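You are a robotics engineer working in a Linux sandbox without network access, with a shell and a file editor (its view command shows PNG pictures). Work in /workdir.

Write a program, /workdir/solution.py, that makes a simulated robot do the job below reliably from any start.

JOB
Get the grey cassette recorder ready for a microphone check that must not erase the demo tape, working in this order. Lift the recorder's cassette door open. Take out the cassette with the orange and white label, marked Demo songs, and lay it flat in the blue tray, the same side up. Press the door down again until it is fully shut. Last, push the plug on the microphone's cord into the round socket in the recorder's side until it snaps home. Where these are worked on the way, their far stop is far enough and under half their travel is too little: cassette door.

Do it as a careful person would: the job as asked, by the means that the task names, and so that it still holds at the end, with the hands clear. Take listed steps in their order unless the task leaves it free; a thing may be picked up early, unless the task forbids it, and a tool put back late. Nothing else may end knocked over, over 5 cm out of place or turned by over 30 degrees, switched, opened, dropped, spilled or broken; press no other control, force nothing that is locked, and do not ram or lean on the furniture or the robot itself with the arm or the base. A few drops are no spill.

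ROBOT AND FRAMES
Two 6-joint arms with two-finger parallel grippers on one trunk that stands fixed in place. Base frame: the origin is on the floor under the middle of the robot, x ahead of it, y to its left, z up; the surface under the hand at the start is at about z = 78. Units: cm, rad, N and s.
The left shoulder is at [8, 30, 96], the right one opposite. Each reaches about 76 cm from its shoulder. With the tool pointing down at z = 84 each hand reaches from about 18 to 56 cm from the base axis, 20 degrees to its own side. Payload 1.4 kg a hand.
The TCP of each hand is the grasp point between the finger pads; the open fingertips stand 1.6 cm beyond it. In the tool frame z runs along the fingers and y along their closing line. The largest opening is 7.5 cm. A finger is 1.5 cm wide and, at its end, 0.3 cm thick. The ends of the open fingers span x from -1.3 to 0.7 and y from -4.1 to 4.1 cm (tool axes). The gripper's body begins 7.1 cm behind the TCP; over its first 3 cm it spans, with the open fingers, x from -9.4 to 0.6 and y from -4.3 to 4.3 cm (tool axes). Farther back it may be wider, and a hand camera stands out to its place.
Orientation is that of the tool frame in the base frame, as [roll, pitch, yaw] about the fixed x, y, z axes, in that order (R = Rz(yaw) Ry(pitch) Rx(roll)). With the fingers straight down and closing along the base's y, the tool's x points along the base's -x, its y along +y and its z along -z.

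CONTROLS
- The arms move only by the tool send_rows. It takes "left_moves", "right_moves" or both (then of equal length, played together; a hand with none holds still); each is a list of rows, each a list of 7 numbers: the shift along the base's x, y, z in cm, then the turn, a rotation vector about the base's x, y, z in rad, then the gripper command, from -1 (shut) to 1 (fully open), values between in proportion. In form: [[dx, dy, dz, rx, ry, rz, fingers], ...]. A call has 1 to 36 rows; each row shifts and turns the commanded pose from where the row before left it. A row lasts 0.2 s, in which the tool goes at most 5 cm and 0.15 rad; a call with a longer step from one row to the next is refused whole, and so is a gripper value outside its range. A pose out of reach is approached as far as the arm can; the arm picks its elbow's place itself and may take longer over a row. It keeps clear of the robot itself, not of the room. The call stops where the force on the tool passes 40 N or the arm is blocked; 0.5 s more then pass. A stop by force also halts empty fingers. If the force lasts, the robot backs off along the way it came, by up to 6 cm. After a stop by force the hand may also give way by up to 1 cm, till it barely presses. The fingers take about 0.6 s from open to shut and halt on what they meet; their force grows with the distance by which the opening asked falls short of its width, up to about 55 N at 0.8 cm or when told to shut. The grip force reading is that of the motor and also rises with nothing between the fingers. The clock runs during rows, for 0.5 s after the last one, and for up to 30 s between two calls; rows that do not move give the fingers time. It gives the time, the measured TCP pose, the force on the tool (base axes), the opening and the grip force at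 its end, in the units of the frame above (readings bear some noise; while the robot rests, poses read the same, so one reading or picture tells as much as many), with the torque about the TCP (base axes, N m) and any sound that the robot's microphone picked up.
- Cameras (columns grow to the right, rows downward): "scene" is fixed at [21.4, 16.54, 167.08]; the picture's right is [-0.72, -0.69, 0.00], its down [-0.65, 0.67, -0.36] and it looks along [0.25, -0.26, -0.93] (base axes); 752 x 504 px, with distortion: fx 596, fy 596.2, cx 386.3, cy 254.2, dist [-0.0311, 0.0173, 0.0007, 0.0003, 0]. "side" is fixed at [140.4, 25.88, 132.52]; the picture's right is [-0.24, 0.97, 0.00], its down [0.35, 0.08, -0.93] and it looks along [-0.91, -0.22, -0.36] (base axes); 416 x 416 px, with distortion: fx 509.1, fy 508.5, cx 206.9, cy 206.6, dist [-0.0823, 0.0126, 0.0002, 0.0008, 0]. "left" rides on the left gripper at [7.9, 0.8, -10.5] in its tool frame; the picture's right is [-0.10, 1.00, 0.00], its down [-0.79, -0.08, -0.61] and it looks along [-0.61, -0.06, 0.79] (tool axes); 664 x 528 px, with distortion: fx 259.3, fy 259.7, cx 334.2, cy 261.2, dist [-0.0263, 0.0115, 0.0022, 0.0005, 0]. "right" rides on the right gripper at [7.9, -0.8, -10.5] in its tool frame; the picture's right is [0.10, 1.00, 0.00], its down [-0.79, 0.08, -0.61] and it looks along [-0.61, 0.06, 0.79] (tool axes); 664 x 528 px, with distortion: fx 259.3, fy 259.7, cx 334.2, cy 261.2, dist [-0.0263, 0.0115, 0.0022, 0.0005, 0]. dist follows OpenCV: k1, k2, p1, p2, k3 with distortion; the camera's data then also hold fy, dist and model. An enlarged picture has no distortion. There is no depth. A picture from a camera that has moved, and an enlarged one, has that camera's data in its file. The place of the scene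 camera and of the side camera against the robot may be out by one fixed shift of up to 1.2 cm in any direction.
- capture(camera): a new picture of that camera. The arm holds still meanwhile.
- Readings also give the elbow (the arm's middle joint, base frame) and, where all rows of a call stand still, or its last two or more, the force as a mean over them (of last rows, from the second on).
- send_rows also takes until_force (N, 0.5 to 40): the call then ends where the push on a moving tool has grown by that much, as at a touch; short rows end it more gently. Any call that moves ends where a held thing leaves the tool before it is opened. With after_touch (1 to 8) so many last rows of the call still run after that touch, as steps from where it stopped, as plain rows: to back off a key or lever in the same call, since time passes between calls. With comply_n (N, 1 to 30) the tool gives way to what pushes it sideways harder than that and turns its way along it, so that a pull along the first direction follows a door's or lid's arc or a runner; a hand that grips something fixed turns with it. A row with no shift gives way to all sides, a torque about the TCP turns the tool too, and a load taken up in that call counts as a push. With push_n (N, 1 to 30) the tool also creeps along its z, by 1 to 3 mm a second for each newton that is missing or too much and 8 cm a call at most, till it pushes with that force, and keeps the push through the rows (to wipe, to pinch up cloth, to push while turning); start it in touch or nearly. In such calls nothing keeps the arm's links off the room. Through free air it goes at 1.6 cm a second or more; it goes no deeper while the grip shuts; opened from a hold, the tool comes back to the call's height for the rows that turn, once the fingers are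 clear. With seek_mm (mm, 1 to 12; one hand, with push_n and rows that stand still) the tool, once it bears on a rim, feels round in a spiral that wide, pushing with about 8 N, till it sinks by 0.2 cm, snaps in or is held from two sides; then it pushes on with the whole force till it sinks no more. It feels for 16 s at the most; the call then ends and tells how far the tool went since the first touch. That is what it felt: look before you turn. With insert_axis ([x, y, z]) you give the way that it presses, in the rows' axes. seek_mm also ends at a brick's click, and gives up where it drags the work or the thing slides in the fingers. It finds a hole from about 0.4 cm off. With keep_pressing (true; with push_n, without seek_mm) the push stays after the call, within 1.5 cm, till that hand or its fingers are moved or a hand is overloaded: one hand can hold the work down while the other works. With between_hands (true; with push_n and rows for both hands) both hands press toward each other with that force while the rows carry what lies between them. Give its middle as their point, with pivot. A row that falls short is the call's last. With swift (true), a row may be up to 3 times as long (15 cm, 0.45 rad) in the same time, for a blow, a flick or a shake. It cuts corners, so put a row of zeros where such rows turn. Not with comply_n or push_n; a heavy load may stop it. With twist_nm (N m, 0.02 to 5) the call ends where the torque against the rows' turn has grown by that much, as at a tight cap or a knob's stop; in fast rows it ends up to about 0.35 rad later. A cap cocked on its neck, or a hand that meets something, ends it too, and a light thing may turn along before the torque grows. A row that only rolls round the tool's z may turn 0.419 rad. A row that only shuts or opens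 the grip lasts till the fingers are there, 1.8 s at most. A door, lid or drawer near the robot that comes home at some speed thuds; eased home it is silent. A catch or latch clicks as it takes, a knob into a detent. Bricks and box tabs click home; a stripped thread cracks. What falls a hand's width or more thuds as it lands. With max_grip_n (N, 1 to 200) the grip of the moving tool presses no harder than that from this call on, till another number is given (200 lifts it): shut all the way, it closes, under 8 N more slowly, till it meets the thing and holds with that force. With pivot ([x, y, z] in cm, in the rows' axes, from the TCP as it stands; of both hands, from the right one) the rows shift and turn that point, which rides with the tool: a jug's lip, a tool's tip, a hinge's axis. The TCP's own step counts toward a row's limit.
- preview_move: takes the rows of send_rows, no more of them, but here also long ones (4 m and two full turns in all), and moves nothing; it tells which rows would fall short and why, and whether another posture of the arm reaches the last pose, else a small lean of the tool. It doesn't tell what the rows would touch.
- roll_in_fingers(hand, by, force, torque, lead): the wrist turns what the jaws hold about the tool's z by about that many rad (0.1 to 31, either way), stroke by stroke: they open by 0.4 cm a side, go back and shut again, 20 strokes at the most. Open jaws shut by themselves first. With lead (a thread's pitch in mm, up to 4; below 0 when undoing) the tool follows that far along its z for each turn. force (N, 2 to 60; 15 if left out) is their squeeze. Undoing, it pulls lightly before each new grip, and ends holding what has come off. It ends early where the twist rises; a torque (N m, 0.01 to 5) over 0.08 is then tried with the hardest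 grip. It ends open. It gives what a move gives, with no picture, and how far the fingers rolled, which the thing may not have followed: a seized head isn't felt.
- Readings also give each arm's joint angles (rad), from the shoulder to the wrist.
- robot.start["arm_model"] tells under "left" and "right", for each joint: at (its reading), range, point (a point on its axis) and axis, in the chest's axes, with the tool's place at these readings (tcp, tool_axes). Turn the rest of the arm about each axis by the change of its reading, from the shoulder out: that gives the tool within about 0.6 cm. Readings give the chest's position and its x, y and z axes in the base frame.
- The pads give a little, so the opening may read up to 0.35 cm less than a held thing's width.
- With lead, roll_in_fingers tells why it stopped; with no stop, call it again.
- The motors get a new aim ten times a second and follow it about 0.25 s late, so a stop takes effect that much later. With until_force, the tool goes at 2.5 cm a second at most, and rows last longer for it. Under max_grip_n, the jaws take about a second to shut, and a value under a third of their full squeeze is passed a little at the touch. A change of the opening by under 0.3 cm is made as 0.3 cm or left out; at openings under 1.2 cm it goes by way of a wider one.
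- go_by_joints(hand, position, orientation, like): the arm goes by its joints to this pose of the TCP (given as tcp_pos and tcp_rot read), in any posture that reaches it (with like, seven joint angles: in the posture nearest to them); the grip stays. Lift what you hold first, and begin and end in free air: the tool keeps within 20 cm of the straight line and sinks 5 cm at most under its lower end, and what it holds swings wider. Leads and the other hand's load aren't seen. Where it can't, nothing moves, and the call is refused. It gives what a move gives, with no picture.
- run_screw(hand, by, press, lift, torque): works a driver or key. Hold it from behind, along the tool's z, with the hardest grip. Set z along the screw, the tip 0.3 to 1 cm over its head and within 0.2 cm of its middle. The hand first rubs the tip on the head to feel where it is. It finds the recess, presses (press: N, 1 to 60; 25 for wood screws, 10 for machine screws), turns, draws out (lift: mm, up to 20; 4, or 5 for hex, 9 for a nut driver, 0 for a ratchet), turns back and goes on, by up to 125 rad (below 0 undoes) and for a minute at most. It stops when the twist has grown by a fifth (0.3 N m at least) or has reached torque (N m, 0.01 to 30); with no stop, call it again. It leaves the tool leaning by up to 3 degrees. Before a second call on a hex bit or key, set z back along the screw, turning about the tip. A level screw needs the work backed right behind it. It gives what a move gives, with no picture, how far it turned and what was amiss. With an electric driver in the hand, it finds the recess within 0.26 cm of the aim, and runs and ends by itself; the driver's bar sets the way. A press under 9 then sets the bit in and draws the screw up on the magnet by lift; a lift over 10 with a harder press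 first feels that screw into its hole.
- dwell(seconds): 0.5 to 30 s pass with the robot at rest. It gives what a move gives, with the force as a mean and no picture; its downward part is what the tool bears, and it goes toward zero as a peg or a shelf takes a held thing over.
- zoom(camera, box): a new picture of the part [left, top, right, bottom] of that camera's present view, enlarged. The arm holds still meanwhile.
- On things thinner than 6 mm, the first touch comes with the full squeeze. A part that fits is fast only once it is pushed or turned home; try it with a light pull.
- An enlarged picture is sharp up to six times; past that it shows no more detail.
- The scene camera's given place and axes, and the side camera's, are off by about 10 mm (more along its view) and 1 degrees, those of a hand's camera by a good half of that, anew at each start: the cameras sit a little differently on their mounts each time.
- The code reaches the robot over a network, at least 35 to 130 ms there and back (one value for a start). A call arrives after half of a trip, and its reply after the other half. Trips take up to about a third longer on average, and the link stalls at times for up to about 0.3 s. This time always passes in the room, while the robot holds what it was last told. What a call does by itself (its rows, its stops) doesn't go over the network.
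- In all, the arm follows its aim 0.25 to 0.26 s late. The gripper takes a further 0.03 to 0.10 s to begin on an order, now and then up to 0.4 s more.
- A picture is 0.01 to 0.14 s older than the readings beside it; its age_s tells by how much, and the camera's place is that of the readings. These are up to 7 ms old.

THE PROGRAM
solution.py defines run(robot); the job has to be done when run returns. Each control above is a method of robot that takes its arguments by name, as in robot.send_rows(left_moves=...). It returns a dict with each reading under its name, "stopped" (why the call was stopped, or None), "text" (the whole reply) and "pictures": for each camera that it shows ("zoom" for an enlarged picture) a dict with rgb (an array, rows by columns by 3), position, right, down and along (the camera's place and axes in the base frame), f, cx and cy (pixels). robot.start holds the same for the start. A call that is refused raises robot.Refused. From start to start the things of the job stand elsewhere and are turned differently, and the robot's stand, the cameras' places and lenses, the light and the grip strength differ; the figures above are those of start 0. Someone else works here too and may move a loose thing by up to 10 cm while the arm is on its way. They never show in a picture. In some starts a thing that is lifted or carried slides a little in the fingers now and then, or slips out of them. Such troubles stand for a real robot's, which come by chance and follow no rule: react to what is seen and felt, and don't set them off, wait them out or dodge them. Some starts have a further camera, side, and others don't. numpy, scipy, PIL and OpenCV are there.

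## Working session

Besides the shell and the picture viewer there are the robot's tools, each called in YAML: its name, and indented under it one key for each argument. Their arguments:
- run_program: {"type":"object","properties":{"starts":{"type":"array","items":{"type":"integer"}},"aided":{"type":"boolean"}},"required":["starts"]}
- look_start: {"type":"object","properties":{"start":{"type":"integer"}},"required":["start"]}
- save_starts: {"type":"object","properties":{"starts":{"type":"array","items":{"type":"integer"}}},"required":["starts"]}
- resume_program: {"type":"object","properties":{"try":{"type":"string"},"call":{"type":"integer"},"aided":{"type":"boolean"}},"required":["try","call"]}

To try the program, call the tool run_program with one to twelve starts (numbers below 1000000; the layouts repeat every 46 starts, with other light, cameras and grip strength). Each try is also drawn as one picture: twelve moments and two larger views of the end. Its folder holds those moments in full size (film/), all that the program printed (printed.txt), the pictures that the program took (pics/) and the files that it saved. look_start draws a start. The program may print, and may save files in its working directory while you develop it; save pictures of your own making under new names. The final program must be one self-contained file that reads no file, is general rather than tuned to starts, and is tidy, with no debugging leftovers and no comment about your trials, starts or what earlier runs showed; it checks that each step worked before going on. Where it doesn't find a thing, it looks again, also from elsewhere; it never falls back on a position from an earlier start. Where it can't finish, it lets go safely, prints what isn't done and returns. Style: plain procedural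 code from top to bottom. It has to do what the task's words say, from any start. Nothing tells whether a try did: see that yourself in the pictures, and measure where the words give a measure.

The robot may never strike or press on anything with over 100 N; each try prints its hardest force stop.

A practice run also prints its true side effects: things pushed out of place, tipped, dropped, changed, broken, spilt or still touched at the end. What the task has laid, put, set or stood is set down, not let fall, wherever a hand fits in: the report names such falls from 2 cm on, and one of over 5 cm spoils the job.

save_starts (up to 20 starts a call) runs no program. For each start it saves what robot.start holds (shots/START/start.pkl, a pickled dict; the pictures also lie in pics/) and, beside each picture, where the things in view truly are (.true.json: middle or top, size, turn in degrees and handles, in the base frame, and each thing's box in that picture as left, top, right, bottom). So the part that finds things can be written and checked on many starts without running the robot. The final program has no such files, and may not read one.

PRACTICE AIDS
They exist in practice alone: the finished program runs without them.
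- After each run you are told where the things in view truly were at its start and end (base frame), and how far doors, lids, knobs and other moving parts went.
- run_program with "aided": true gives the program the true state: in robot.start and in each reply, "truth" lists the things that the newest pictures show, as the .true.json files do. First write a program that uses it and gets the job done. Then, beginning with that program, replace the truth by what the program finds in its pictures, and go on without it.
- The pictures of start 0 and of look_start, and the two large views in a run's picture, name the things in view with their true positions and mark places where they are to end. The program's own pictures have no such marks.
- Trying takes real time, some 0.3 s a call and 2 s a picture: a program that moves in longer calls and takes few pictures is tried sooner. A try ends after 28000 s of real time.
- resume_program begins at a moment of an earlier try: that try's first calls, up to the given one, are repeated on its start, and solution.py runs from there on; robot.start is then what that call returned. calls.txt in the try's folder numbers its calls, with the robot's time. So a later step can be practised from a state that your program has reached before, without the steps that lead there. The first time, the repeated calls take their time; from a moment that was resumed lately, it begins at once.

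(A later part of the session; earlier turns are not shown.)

```bash
cd /workdir && ls && cat build.sh && cat p0_head.py && cat p1_vision.py
```

```text
ba.py
bf.py
build.sh
crop.py
dbg.py
dev.py
dump.py
e1.py
e2.py
e3.py
e4.py
e5.py
e_base.py
kin.py
lg.py
mkset.py
mont.py
ortho.py
p0_head.py
p1_vision.py
p2_motion.py
p3_look.py
p4_job.py
pics
runs
set.pkl
shots
solution.py
start0
summ.py
t1.py
t2.py
t3.py
t4.py
t5.py
t6.py
t7.py
t8.py
v
#!/bin/bash
cd /workdir; cat p0_head.py p1_vision.py p2_motion.py p3_look.py p4_job.py dbg.py "$@" > solution.py; python3 -m pyflakes solution.py 2>/dev/null; python3 -c "import ast;ast.parse(open('solution.py').read())"
"""Ready the cassette recorder for a microphone check: open its door, lay the demo
cassette in the blue tray, shut the door and plug the microphone in.

A cassette that lies on the shut door is first set aside on the desk, since it would
fall off as the door rises. Things are found by fitting outline models to the pictures,
and the same fits tell where each hand truly is. Lengths are in cm, angles in rad.
"""
import cv2
import numpy as np
from numpy import radians
from numpy.linalg import inv, norm
from scipy.spatial.transform import Rotation

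DESK = 78.0
SHOULDERS = {"left": np.array([6.0, 30.0, 96.0]), "right": np.array([6.0, -30.0, 96.0])}
WORK_AREA = np.array([50.0, 0.0, DESK])     # the middle of what the two arms reach
OPENING = 7.5
TIP = (0.65, 0.0, 1.45)     # midway between the fingertips' corners on the camera's side (tool frame)
CAMERA = (8.7, 0.0, -12.7)  # the middle of the hand camera's housing (tool frame)

# Tints: how a part's colour differs from what surrounds it, as weights on red, green and blue.
LIGHT, DARK = (0.33, 0.33, 0.33), (-0.33, -0.33, -0.33)
RED, NOT_WOOD = (1.0, -1.0, 0.0), (-0.8, 0.0, 0.4)

# Models are lists of rounded boxes: middle, half size of the core, rounding radius, tint.
# The recorder's frame lies on the desk under its middle, with the socket towards -x.
RECORDER = [((0, 0, 2.2), (6.98, 11.9, 1.9), 0.5, NOT_WOOD),
            ((0, 0, 4.7), (7.14, 12.12, 0.2), 0.1, NOT_WOOD),
            ((-4.0, -8.25, 5.02), (2.5, 0.6, 0), 0, LIGHT),
            ((-5.1, -10.54, 5.28), (1.1, 0.92, 0.27), 0.12, RED)]
RECORDER += [((x, -10.54, 5.28), (1.1, 0.92, 0.27), 0.12, LIGHT) for x in (-1.7, 1.7, 5.1)]
RECORDER += [((0, y, 5.0), (6.0, 0.14, 0), 0, DARK) for y in (5.1, 8.1, 11.1)]
DOOR = [((0, -1.75, 5.48), (5.87, 4.28, 0.34), 0.1, DARK),
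        ((0, -6.64, 5.87), (1.98, 0.52, 0.13), 0, DARK)]
HINGE, KNOB = (0, 2.4, 5.6), (5.2, -8.0, 6.2)
CASSETTE = [((0, 0, 0), (4.86, 3.06, 0.33), 0.12, DARK),
            ((0, 0.655, 0.46), (4.4, 2.065, 0), 0, LIGHT),
            ((0, 0.185, 0.46), (4.4, 1.095, 0), 0, RED)]
TRAY = [((0, 0, 0.7), (6.3, 4.05, 0.5), 0.2, NOT_WOOD)]

# The plug is a row of rods along x, pin ahead: from, to, radius, tint, ends that show.
PLUG = [(-1.8, 1.8, 0.6, DARK, (-1, 1)), (1.8, 4.3, 0.27, NOT_WOOD, (1,)), (-2.6, -1.8, 0.33, DARK, ())]

# One finger's outline as its camera sees it (tool frame, y from the pad), and points for each stretch.
FINGER = [(-3.15, 0.0, -2.02), (-1.65, -0.06, -0.09), (-0.41, -0.06, 1.31), (0.59, -0.04, 1.35),
          (0.72, 0.2, 1.25), (0.77, 0.65, -1.49), (0.85, 1.52, -3.81)]
FINGER_POINTS = (8, 8, 8, 4, 14, 10)


# The share of a thing's outline that a picture must show for the thing to count as seen.
SURE = {"cassette": 0.5, "tray": 0.45, "plug": 0.5}


class Unfinished(Exception):
    """The job can't be carried on."""

# ---------------------------------------------------------------- poses

def frame(position=(0, 0, 0), rotvec=(0, 0, 0)):
    """A 4x4 pose from a position and a rotation vector."""
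    pose = np.eye(4)
    pose[:3, :3] = Rotation.from_rotvec(rotvec).as_matrix()
    pose[:3, 3] = position
    return pose


def apply(pose, points):
    return np.asarray(points, float) @ pose[:3, :3].T + pose[:3, 3]


def yaw_of(pose):
    return np.arctan2(pose[1, 0], pose[0, 0])


def wrap(angle, period=2 * np.pi):
    return (angle + period / 2) % period - period / 2


def varied(pose, pivot, twists):
    """The pose moved by each twist (shift, then turn), given in the frame pivot."""
    moves = np.tile(np.eye(4), (len(twists), 1, 1))
    moves[:, :3, :3] = Rotation.from_rotvec(twists[:, 3:]).as_matrix()
    moves[:, :3, 3] = twists[:, :3]
    return pivot @ moves @ inv(pivot) @ pose


# ---------------------------------------------------------------- fitting models to pictures

def make_view(picture):
    """An undistorted picture with its camera's pose."""
    f, centre = picture["f"], np.array([picture["cx"], picture["cy"]])
    image = np.ascontiguousarray(picture["rgb"])
    if picture.get("dist") is not None:
        lens = np.array([[f, 0, centre[0]], [0, picture.get("fy", f), centre[1]], [0, 0, 1]])
        square = lens.copy()
        square[1, 1] = f
        image = cv2.undistort(image, lens, np.array(picture["dist"], float), None, square)
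    pose = np.eye(4)
    axes = np.column_stack([picture["right"], picture["down"], picture["along"]])
    pose[:3, :3] = Rotation.from_matrix(axes).as_matrix()
    pose[:3, 3] = picture["position"]
    free = np.zeros(image.shape[:2], np.uint8)
    free[3:-3, 3:-3] = 1
    return {"image": image.astype(np.float32), "f": f, "centre": centre, "pose": pose, "free": free}


def project(view, points):
    local = (points - view["pose"][:3, 3]) @ view["pose"][:3, :3]
    return view["centre"] + view["f"] * local[..., :2] / np.maximum(local[..., 2:], 0.5)


def on_level(view, pixels, z):
    """Where the rays through these pixels meet the height z."""
    rays = np.c_[(pixels - view["centre"]) / view["f"], np.ones(len(pixels))] @ view["pose"][:3, :3].T
    eye = view["pose"][:3, 3]
    return eye + rays * (z - eye[2]) / np.minimum(rays[:, 2:], -1e-6)


def sample(image, pixels):
    pixels = np.asarray(pixels, np.float32)
    return cv2.remap(image, pixels[..., 0], pixels[..., 1], cv2.INTER_LINEAR)


def outline(view, parts, pose, spacing=5.0):
    """Points on the visible outlines of a model's parts, in the model's frame:
    their places, directions along the outline and the tints expected inside."""
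    eye = apply(inv(pose), view["pose"][:3, 3])
    points, tangents, tints, owners = [], [], [], []
    for index, (middle, half, radius, tint) in enumerate(parts):
        if tint is None:
            continue
        middle, half = np.array(middle, float), np.array(half, float)
        for axis in range(3):
            a, b = (axis + 1) % 3, (axis + 2) % 3
            for sign_a, sign_b in ((1, 1), (1, -1), (-1, 1), (-1, -1)):
                sees_a = sign_a * (eye[a] - middle[a]) > half[a]
                sees_b = sign_b * (eye[b] - middle[b]) > half[b]
                if sees_a == sees_b or half[axis] == 0:
                    continue
                side = np.zeros(3)
                side[[a, b]] = sign_a, sign_b
                along, centre = np.eye(3)[axis], middle + side * half
                outward = np.cross(along, centre - eye)
                length = 2 * half[axis] * view["f"] * norm(outward) / norm(centre - eye) ** 2
                count = int(min(length / spacing + 0.5, 60))
                if outward @ side < 0:
                    along, outward = -along, -outward
                steps = ((np.arange(count) + 0.5) / max(count, 1) * 2 - 1) * half[axis]
                points.append(centre + radius * outward / norm(outward) + steps[:, None] * along)
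                tangents += [along] * count
                tints += [tint] * count
                owners += [index] * count
    if not owners:
        return np.zeros((0, 3)), np.zeros((0, 3)), np.zeros((0, 3))
    points, owners = np.vstack(points), np.array(owners)
    middles = np.array([part[0] for part in parts], float)
    halves = np.array([np.add(part[1], 0.8 * part[2]) for part in parts])
    rays = (eye - points)[:, None] + 1e-9
    first = (middles - halves - points[:, None]) / rays
    second = (middles + halves - points[:, None]) / rays
    enter = np.maximum(np.minimum(first, second).max(2), 0)
    leave = np.minimum(np.maximum(first, second).min(2), 1)
    hidden = (leave - enter) * norm(rays, axis=2) > 0.25
    hidden[np.arange(len(points)), owners] = False
    shown = ~hidden.any(1)
    return points[shown], np.array(tangents)[shown], np.array(tints, float)[shown]


def rod_outline(view, rods, pose):
    """The outline of rods that lie along the model's x axis, in the form that outline gives."""
    eye = apply(inv(pose), view["pose"][:3, 3])
    axis = np.array([1.0, 0, 0])
    toward = np.array([0, eye[1], eye[2]]) / norm(eye[1:])
    aside = np.cross(axis, toward)
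    points, outwards, tangents, tints = [], [], [], []
    for start, end, radius, tint, ends in rods:
        for side in (aside, -aside):
            for x in np.arange(start + 0.15, end - 0.1, 0.15):
                points.append(x * axis + radius * side)
                outwards.append(side)
                tangents.append(axis)
        for sign in ends:
            x = end if sign > 0 else start
            rim = -toward if sign * (eye[0] - x) > 0 else toward
            for angle in (-0.9, -0.7, 0.7, 0.9) if radius > 0.5 else (-0.6, -0.3, 0, 0.3, 0.6):
                points.append(x * axis + radius * (np.cos(angle) * rim + np.sin(angle) * aside))
                outwards.append(sign * axis)
                tangents.append(np.cos(angle) * aside - np.sin(angle) * rim)
        tints += [tint] * (len(points) - len(tints))
    points, tangents = np.array(points), np.array(tangents)
    flip = np.sign((np.cross(tangents, points - eye) * outwards).sum(1))
    return points, tangents * flip[:, None], np.array(tints)


def plug_outline(view, pose):
    return rod_outline(view, PLUG, pose)


def finger_outline(width):
    """The outline of both fingers at this opening, in the tool frame."""
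    points, tangents = [], []
    for side in (1, -1):
        line = (np.array(FINGER) + [0, width / 2, 0]) * [1, side, 1]
        for a, b, count in zip(line[:-1], line[1:], FINGER_POINTS):
            points += list(a + (b - a) * (np.arange(count)[:, None] + 0.5) / count)
            tangents += [side * (b - a) / norm(b - a)] * count
    return np.array(points), np.array(tangents), np.tile(DARK, (len(points), 1))


def edge_pixels(view, edges, poses):
    """Pixels and outward unit normals of outline points under one pose or many."""
    points, tangents, _ = edges
    turn = np.swapaxes(poses[..., :3, :3], -1, -2)
    world = points @ turn + poses[..., None, :3, 3]
    pixels = project(view, world)
    along = project(view, world + 0.01 * tangents @ turn) - pixels
    along /= norm(along, axis=-1, keepdims=True) + 1e-12
    return pixels, np.stack([along[..., 1], -along[..., 0]], -1)


def rate_poses(view, edges, poses, blur):
    """How well the picture's edges, blurred, agree with the outline under each pose."""
    key = ("slopes", blur)
    if key not in view:
        soft = cv2.GaussianBlur(view["image"], (0, 0), blur)
        scale = blur * view["free"][..., None] / (soft.mean(2, keepdims=True) + 15)
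        view[key] = [np.gradient(soft, axis=axis).astype(np.float32) * scale.astype(np.float32) for axis in (1, 0)]
    tints = edges[2]
    pixels, normals = edge_pixels(view, edges, poses)
    across = [(sample(slope, pixels) * tints).sum(-1) for slope in view[key]]
    inward = -(across[0] * normals[..., 0] + across[1] * normals[..., 1])
    sideways = np.abs(across[0] * normals[..., 1] - across[1] * normals[..., 0])
    return np.tanh((inward - sideways).clip(0) / 0.12).mean(-1)


def match_edges(view, edges, pose, reach):
    """For each outline point, the offset to the best edge along its normal, and that edge's strength."""
    tints = edges[2]
    pixels, normals = edge_pixels(view, edges, pose)
    if "linear" not in view:
        view["linear"] = cv2.GaussianBlur(view["image"] ** 2, (0, 0), 0.7)
    offsets = np.arange(-reach - 2, reach + 2.1, 0.5)
    line = pixels[:, None] + offsets[:, None] * normals[:, None]
    along = normals[:, None, ::-1] * [1.5, -1.5]
    light = sum(sample(view["linear"], line + k * along) for k in (-1, 0, 1)) / 3
    profile = (light * tints[:, None]).sum(-1)
    slope = profile[:, :-4] - profile[:, 4:]
    level = np.sqrt(light[:, :-4].mean(-1) + light[:, 4:].mean(-1))
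    inner = (slope / (level + 20) ** 2)[:, 1:-1]
    offsets = offsets[2:-2]
    peaks = (slope[:, 1:-1] >= slope[:, :-2]) & (slope[:, 1:-1] > slope[:, 2:]) & (np.abs(offsets[1:-1]) <= reach)
    merit = peaks * np.tanh(inner / 0.3) * np.exp(-0.5 * (offsets[1:-1] / reach) ** 2)
    best, row = merit.argmax(1) + 1, np.arange(len(pixels))
    before, peak, after = slope[row, best - 1], slope[row, best], slope[row, best + 1]
    offset = offsets[best] + 0.25 * (after - before) / np.maximum(2 * peak - before - after, 1e-6)
    free = sample(view["free"], pixels[None])[0] > 0
    strength = np.where(merit.max(1) > 0.03, np.tanh(inner[row, best - 1] / 0.1), 0) * free
    return np.where(strength > 0, offset, 0), strength, free


def outline_slopes(view, edges, pose, pivot, twist):
    """How far each outline point moves across the outline per unit of each twist."""
    steps = np.vstack([np.zeros(6), 1e-4 * np.eye(6)])
    pixels, normals = edge_pixels(view, edges, varied(pose, pivot, twist + steps))
    return ((pixels[1:] - pixels[0]) * normals[0]).sum(-1).T / 1e-4


def refine(view, shape, pose, pivot, slack, twist, reaches=(6, 4, 3, 2, 2, 2)):
    """Pull the outline onto the picture's edges. Returns the twist, the summed
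    support of the outline's points and their number in view."""
    slack = np.asarray(slack, float)
    support, count = 0.0, 0
    for reach in reaches:
        here = varied(pose, pivot, twist[None])[0]
        edges = shape(view, here)
        if len(edges[0]) < 6:
            return twist, 0.0, 0
        offset, strength, free = match_edges(view, edges, here, reach)
        jacobian = outline_slopes(view, edges, pose, pivot, twist) * slack
        current = twist / np.where(slack > 0, slack, np.inf)
        change = np.zeros(6)
        for _ in range(4):
            rest = offset - jacobian @ change
            weight = strength / (1 + (rest / (0.35 * reach)) ** 2) / 4
            change = np.linalg.solve((jacobian.T * weight) @ jacobian + np.eye(6),
                                     (jacobian.T * weight) @ offset - current)
        twist = twist + change * slack
        support, count = (strength * np.exp(-0.5 * rest ** 2)).sum(), free.sum()
    return twist, support, count


def distinct(points, spacing, count):
    """The indices of the first points that keep this spacing from one another."""
    left, chosen = np.ones(len(points), bool), []
    while left.any() and len(chosen) < count:
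        chosen.append(left.argmax())
        left &= norm(points - points[chosen[-1]], axis=1) > spacing
    return chosen


def fit(view, model, pose, pivot, slack, search=3000):
    """The pose of a model near a guess. slack is the guess's spread in the six twists
    about pivot. Returns the pose and the share of its outline that was found."""
    slack = np.asarray(slack, float)
    shape = model if callable(model) else lambda view, at: outline(view, model, at)
    starts = [np.zeros(6)]
    edges = shape(view, pose)
    random = np.random.default_rng(0)
    near = np.abs(edge_pixels(view, edges, pose)[0] - np.array(view["free"].shape[::-1]) / 2).max(1) < 400
    some = random.permutation(np.flatnonzero(near))[:200]
    if search and len(some) > 6:
        edges = [column[some] for column in edges]
        slopes = outline_slopes(view, edges, pose, pivot, np.zeros(6)) * slack
        stiffness = slopes.T @ slopes / len(slopes)
        measure = np.linalg.cholesky(stiffness + 1e-6 * np.eye(6))
        twists = 1.2 * random.normal(size=(4 * search, 6))
        coarse = [blur for blur in (12, 8, 6, 4) if blur < max(np.sqrt(np.trace(stiffness)) / 5, 5)]
        for blur, count in [(blur, 40) for blur in coarse] + [(3, 30), (3, 20), (2, 15), (2, 10), (1.5, 8)]:
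            rating = np.concatenate([rate_poses(view, edges, varied(pose, pivot, batch * slack), blur)
                                     for batch in np.array_split(twists, len(twists) // 400 + 1)])
            twists = twists[np.argsort(0.001 * (twists ** 2).sum(1) - rating)]
            best = twists[distinct(twists @ measure, 0.9 * blur, count)]
            spread = inv(stiffness / (0.55 * blur) ** 2 + 2 * np.eye(6))
            noise = random.multivariate_normal(np.zeros(6), spread, search) * random.uniform(0.3, 1.2, (search, 1))
            twists = np.vstack([best, best[np.arange(search) % len(best)] + noise])
        starts += list(best * slack)
    results = [refine(view, shape, pose, pivot, slack, start) for start in starts]
    twist, support, count = max(results, key=lambda r: r[1] / (r[2] + 30) - 0.002 * norm(r[0] / (slack + 1e-9)) ** 2)
    return varied(pose, pivot, twist[None])[0], support / (count + 10)


def blobs(view, mask, z, smallest, largest):
    """Middles, at height z, of the mask's patches whose area (cm2) is in range, largest first."""
    _, _, stats, middles = cv2.connectedComponentsWithStats(mask.astype(np.uint8))
    spots = on_level(view, middles[1:], z)
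    areas = stats[1:, cv2.CC_STAT_AREA] * (norm(spots - view["pose"][:3, 3], axis=1) / view["f"]) ** 2
    return [spots[i] for i in np.argsort(-areas) if smallest < areas[i] < largest]


def best_fit(view, model, spots, anchor, spread):
    """The best level pose of a model, turned any way, whose anchor point lies near one of the spots."""
    best = None, 0.0
    for spot in spots:
        pose, _ = fit(view, model, frame(spot - anchor), frame(spot), (spread, spread, 0, 0, 0, 3.0))
        found = fit(view, model, pose, pose, (0.5, 0.5, 0.5, 0.01, 0.01, 0.05), search=200)
        best = max(best, found, key=lambda result: result[1])
    return best


def colours(view):
    """Red, green and blue, each relative to the picture's brightness around it."""
    soft = cv2.GaussianBlur(view["image"], (0, 0), 1.0) + 8
    return np.moveaxis(soft / soft.mean(2, keepdims=True), 2, 0)


def find_recorder(view):
    red, green, blue = colours(view)
    keys = blobs(view, (red - green > 0.4) & (green - blue < 0.35 * (red - green)), DESK + 5.6, 0.8, 12)
    return best_fit(view, RECORDER + DOOR, keys[:8], np.array([-5.1, -10.54, 5.6]), 0.4)


def find_tray(view):
    red, _, blue = colours(view)
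    size = max(3, int(view["f"] / 60) | 1)
    spots = []
    for blueness in (0.15, 0.0):
        mask = cv2.morphologyEx((blue - red > blueness).astype(np.uint8), cv2.MORPH_OPEN, np.ones((size, size)))
        spots += blobs(view, mask, DESK + 1, 20, 160)[:4]
    return best_fit(view, TRAY, spots, np.array([0, 0, 1.0]), 1.5)


def find_plug(view):
    """The plug is a dark barrel with wood on both sides and a bright grey pin at one end."""
    grey = view["image"].mean(2)
    red, _, blue = colours(view)
    scale = view["f"] / max(1.1 * (view["pose"][2, 3] - DESK), 20)
    disc = lambda size: cv2.getStructuringElement(cv2.MORPH_ELLIPSE, (int(size * scale) | 1,) * 2)
    dark = np.log((cv2.morphologyEx(grey, cv2.MORPH_CLOSE, disc(2.5)) + 10) / (cv2.dilate(grey, disc(0.5)) + 10))
    dark = cv2.GaussianBlur(dark.clip(0), (0, 0), 0.8 * scale)
    peaks = (dark == cv2.dilate(dark, disc(1.0))) & (dark > 0.1) & (view["free"] > 0)
    spots = on_level(view, np.argwhere(peaks)[:, ::-1], DESK + 0.6)
    turns = np.array([frame(rotvec=(0, 0, yaw)) @ frame((x, y, 0)) for yaw in np.arange(0, 6.28, 0.06)
                      for x in (-0.4, 0.1, 0.6) for y in (-0.2, 0, 0.2)])
    lines = [((-1.3, 0), (1.3, 0)), ((2.4, 0), (3.7, 0)), ((-1.5, 1.3), (3.5, 1.1)), ((-1.5, -1.3), (3.5, -1.1))]
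    points = np.c_[np.vstack([np.linspace(*line, 8) for line in lines]), np.zeros(32)]
    points = points @ np.swapaxes(turns[:, :3, :3], 1, 2) + turns[:, None, :3, 3]
    layers, guesses = np.dstack([np.log(grey + 10), red - blue]), []
    for spot in spots[norm(spots - WORK_AREA, axis=1) < 40]:
        values = sample(layers, project(view, spot + points)).reshape(-1, 4, 8, 2).mean(2)
        light, warmth = values[..., 0], values[..., 1]
        rating = np.minimum(light[:, 1:].min(1) - light[:, 0], 2 * (warmth[:, 2:].min(1) - warmth[:, :2].max(1)))
        guesses.append((rating.max(), frame(spot) @ turns[rating.argmax()]))
    guesses = sorted((guess for guess in guesses if guess[0] > 0.1), key=lambda guess: -guess[0])[:3]
    fits = [fit(view, plug_outline, pose, pose, (0.4, 0.2, 0, 0, 0, 0.08), search=200) for _, pose in guesses]
    return max(fits, key=lambda result: result[1], default=(None, 0.0))
```

```bash
cd /workdir && cat p2_motion.py && cat p3_look.py
```

```text
# ---------------------------------------------------------------- the arms

now = {}        # the latest readings
arms = {hand: {"shift": np.zeros(3), "turn": np.eye(3), "mount": np.eye(4), "grip": 1.0} for hand in SHOULDERS}
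things = {"scene camera": np.eye(4), "door shut": True}       # the scene camera's correction, and each thing's last seen pose


def tool_pose(spot, heading, tilt, roll=0.0, point=TIP):
    """The tool's pose with its point on the spot, its fingers leaning by tilt towards heading."""
    pose = frame(spot, Rotation.from_euler("ZYZ", [heading, np.pi - tilt, roll]).as_rotvec())
    return pose @ frame(-np.asarray(point, float))


def raised(pose, height):
    return frame((0, 0, height)) @ pose


def reach_margin(hand, pose):
    """How far the arm stays from its limits at this pose, in cm of stretch or tenths of a rad."""
    wrist = apply(pose, (-4.4, 0, -16.63)) - SHOULDERS[hand]
    axes = frame(rotvec=(0, 0, -np.arctan2(wrist[1], wrist[0])))[:3, :3] @ pose[:3, :3]
    pitch, side, roll = Rotation.from_matrix(axes[:, [2, 1, 0]] * [1, 1, -1]).as_euler("YZX")
    out, up = norm(wrist[:2]) - 2 - 7.4 * np.cos(pitch), wrist[2] + 7.4 * np.sin(pitch)
    upper, fore = 26.4, 25.2
    bend = np.arccos(np.clip((out ** 2 + up ** 2 - upper ** 2 - fore ** 2) / (2 * upper * fore), -1, 1))
    lean = np.arctan2(out, up) - np.arctan2(fore * np.sin(bend), upper + fore * np.cos(bend))
    nod = pitch - lean - bend + 1.33
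    joints = 1.53 - abs(nod), 1.53 - abs(side), 2.05 - abs(roll), 2.8 - bend
    return min(upper + fore - np.hypot(out, up), 10 * min(joints))


def read_pose(hand):
    return frame(now[hand + "_tcp_pos"], Rotation.from_euler("xyz", now[hand + "_tcp_rot"]).as_rotvec())


def hand_pose(hand):
    """Where the tool truly is: its reading, corrected by what its camera last saw."""
    pose = read_pose(hand)
    pose[:3, 3] += arms[hand]["shift"]
    pose[:3, :3] = arms[hand]["turn"] @ pose[:3, :3]
    return pose


def correct_hand(hand, view, change):
    """Take in that a hand and its view truly lie displaced by change."""
    true, read = change @ hand_pose(hand), read_pose(hand)
    arms[hand].update(shift=true[:3, 3] - read[:3, 3], turn=true[:3, :3] @ read[:3, :3].T)
    view["pose"] = change @ view["pose"]


def gap(start, end):
    """The shift and the turn that lead from one pose to another."""
    return np.r_[end[:3, 3] - start[:3, 3], Rotation.from_matrix(end[:3, :3] @ start[:3, :3].T).as_rotvec()]


def play(robot, hand, steps, **options):
    rows = [[*map(float, step), arms[hand]["grip"]] for step in steps]
    for first in range(0, len(rows), 36):
        reply = robot.send_rows(**{hand + "_moves": rows[first:first + 36]}, **options)
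        now.clear()
        now.update(reply)
        heard(reply)
        if now["stopped"]:
            break


def shift(robot, hand, way, pace=3.0, **options):
    """One straight move by a shift and a turn, at pace cm a row."""
    way = np.r_[way, np.zeros(6 - len(way))]
    count = int(max(norm(way[:3]) / pace, norm(way[3:]) / 0.12)) + 1
    play(robot, hand, [way / count] * count, **options)


def move(robot, hand, target, within=0.8, pace=3.0):
    """Go straight to a pose and make up for the joints' lag. Tells whether the tool got there."""
    shift(robot, hand, gap(hand_pose(hand), target), pace)
    for attempt in range(7):
        rest = gap(hand_pose(hand), target)
        if now["stopped"] or norm(rest[:3]) < within and norm(rest[3:]) < 0.02 + within / 20:
            return not now["stopped"]
        shift(robot, hand, rest * min(1, 1.0 / norm(rest[:3])) * [1, 1, 1, 0.5, 0.5, 0.5], pace)
    return False


def set_grip(robot, hand, width, force=200):
    arms[hand]["grip"] = float(np.clip(2 * width / OPENING - 1, -1, 1))
    play(robot, hand, np.zeros((5, 6)), max_grip_n=force)


# ---------------------------------------------------------------- looking

def hide_hand(view):
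    """Mark what the camera's own gripper covers as not free."""
    hand = view["camera"]
    finger = np.array(FINGER + [(0.9, 2.6, -6.5), (-6.0, 0, -6.5), (0.9, 0, -6.5)]) + [0, now[hand + "_width"] / 2, 0]
    body = [(x, y, -6.5) for x in (1.0, -9.4) for y in (-6, 6)] + [(1.0, -6, -14), (1.0, 6, -14)]
    for corners in (finger, finger * [1, -1, 1], body):
        hull = cv2.convexHull(project(view, apply(hand_pose(hand), corners)).astype(np.int32))
        cv2.fillConvexPoly(view["free"], hull, 0)
        cv2.polylines(view["free"], [hull], True, 0, int(view["f"] / 50))


def take_view(robot, camera):
    view = make_view(robot.capture(camera=camera)["pictures"][camera])
    view["camera"] = camera
    if camera in arms:
        view["pose"] = hand_pose(camera) @ arms[camera]["mount"] @ inv(read_pose(camera)) @ view["pose"]
        hide_hand(view)
    else:
        view["pose"] = things["scene camera"] @ view["pose"]
    return view


def enlarged(robot, view, spot, radius):
    """A sharper view of what lies within radius of the spot."""
    size = np.array(view["free"].shape[::-1])
    half = size / 2 * np.clip(2 * radius * view["f"] / norm(spot - view["pose"][:3, 3]) / size[1], 1 / 6, 0.95)
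    middle = np.clip(project(view, spot), half + 1, size - half - 1)
    box = [int(value) for value in np.r_[middle - half, middle + half]]
    close = make_view(robot.zoom(camera=view["camera"], box=box)["pictures"]["zoom"])
    close.update(camera=view["camera"], pose=view["pose"])
    if view["camera"] in arms:
        hide_hand(close)
    return close


def calibrate_camera(robot, hand):
    """Find how the hand's camera sits against its open fingers."""
    for nudge in ((0, 0, 0), (4, 0, 3), (0, -np.sign(SHOULDERS[hand][1]) * 6, 0), (-6, 0, 0)):
        shift(robot, hand, nudge)
        tool = hand_pose(hand)
        view = enlarged(robot, take_view(robot, hand), apply(tool, (0, 0, -1)), 5.0)
        view["free"][3:-3, 3:-3] = 1
        fingers = finger_outline(now[hand + "_width"])
        seen, support = fit(view, lambda *_: fingers, tool, view["pose"], (0.35, 0.35, 0.65, 0.008, 0.008, 0.008))
        note("fingers", view, seen, support)
        if support > 0.65:
            arms[hand]["mount"] = inv(seen) @ tool @ arms[hand]["mount"]
            return
    raise Unfinished(f"the {hand} camera doesn't make out its fingers")


def levelled(pose, z):
    return frame((pose[0, 3], pose[1, 3], z), (0, 0, yaw_of(pose)))


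def survey_recorder(robot):
    """Find the recorder from above, and with it the scene camera's true height and tilt."""
    view = take_view(robot, "scene")
    pose, support = find_recorder(view)
    if support < 0.3:
        return False
    view = enlarged(robot, view, apply(pose, (0, 0, 5)), 16)
    pose, support = fit(view, RECORDER + DOOR, pose, pose, (0.6, 0.6, 0.7, 0.012, 0.012, 0.06))
    note("recorder", view, pose, support)
    things["recorder"] = levelled(pose, DESK)
    things["scene camera"] = things["recorder"] @ inv(pose) @ things["scene camera"]
    return support > 0.35


def look(robot, hand, doubt=1.0):
    """A view from the hand's camera, which also tells from the recorder where the hand truly is."""
    view = take_view(robot, hand)
    slack = doubt * np.array([1.0, 1.0, 1.0, 0.04, 0.04, 0.04])
    model = RECORDER + DOOR * things["door shut"]
    seen, support = fit(view, model, things["recorder"], frame(hand_pose(hand)[:3, 3]), slack)
    note("look", view, seen, support, gap(seen, things["recorder"]))
    view["placed"] = support > 0.35
    if view["placed"]:
        correct_hand(hand, view, things["recorder"] @ inv(seen))
    return view


def track(robot, hand, name, model, doubt):
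    """Follow a thing with the hand's camera near where it was last seen; tells whether it is still there."""
    view = look(robot, hand, doubt) if name != "tray" else take_view(robot, hand)
    loose = 0.15 if view.get("placed") else 1.0
    slack = doubt * np.array([1.0, 1.0, loose, 0.04 * loose, 0.04 * loose, 0.06])
    seen, support = fit(view, model, things[name], things[name], slack)
    note(name, view, seen, support, gap(things[name], seen))
    if support < SURE[name]:
        return False
    things[name] = levelled(seen, things[name][2, 3])
    correct_hand(hand, view, things[name] @ inv(seen))
    return True


def free_spots(view):
    """Places on the bare desk that take the cassette and the fingers, each with its room to spare."""
    grid = np.stack(np.meshgrid(np.arange(25, 75, 0.25), np.arange(-35, 35, 0.25), DESK, indexing="ij"), -1)[:, :, 0]
    image = sample(view["image"], project(view, grid)) + 8
    grey = image.mean(2)
    warmth = cv2.GaussianBlur((image[..., 0] - image[..., 2]) / grey, (0, 0), 1)
    wood = warmth > 0.45 * np.median(warmth[warmth > 0.25])
    wood &= grey > 0.45 * cv2.morphologyEx(grey, cv2.MORPH_CLOSE, np.ones((9, 9)))
    fits = cv2.erode(wood.astype(np.uint8), np.ones((41, 33)), borderValue=0)
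    room = cv2.distanceTransform(fits, cv2.DIST_L2, 3)[::2, ::2] / 4
    return grid[::2, ::2][room > 0], room[room > 0]
```

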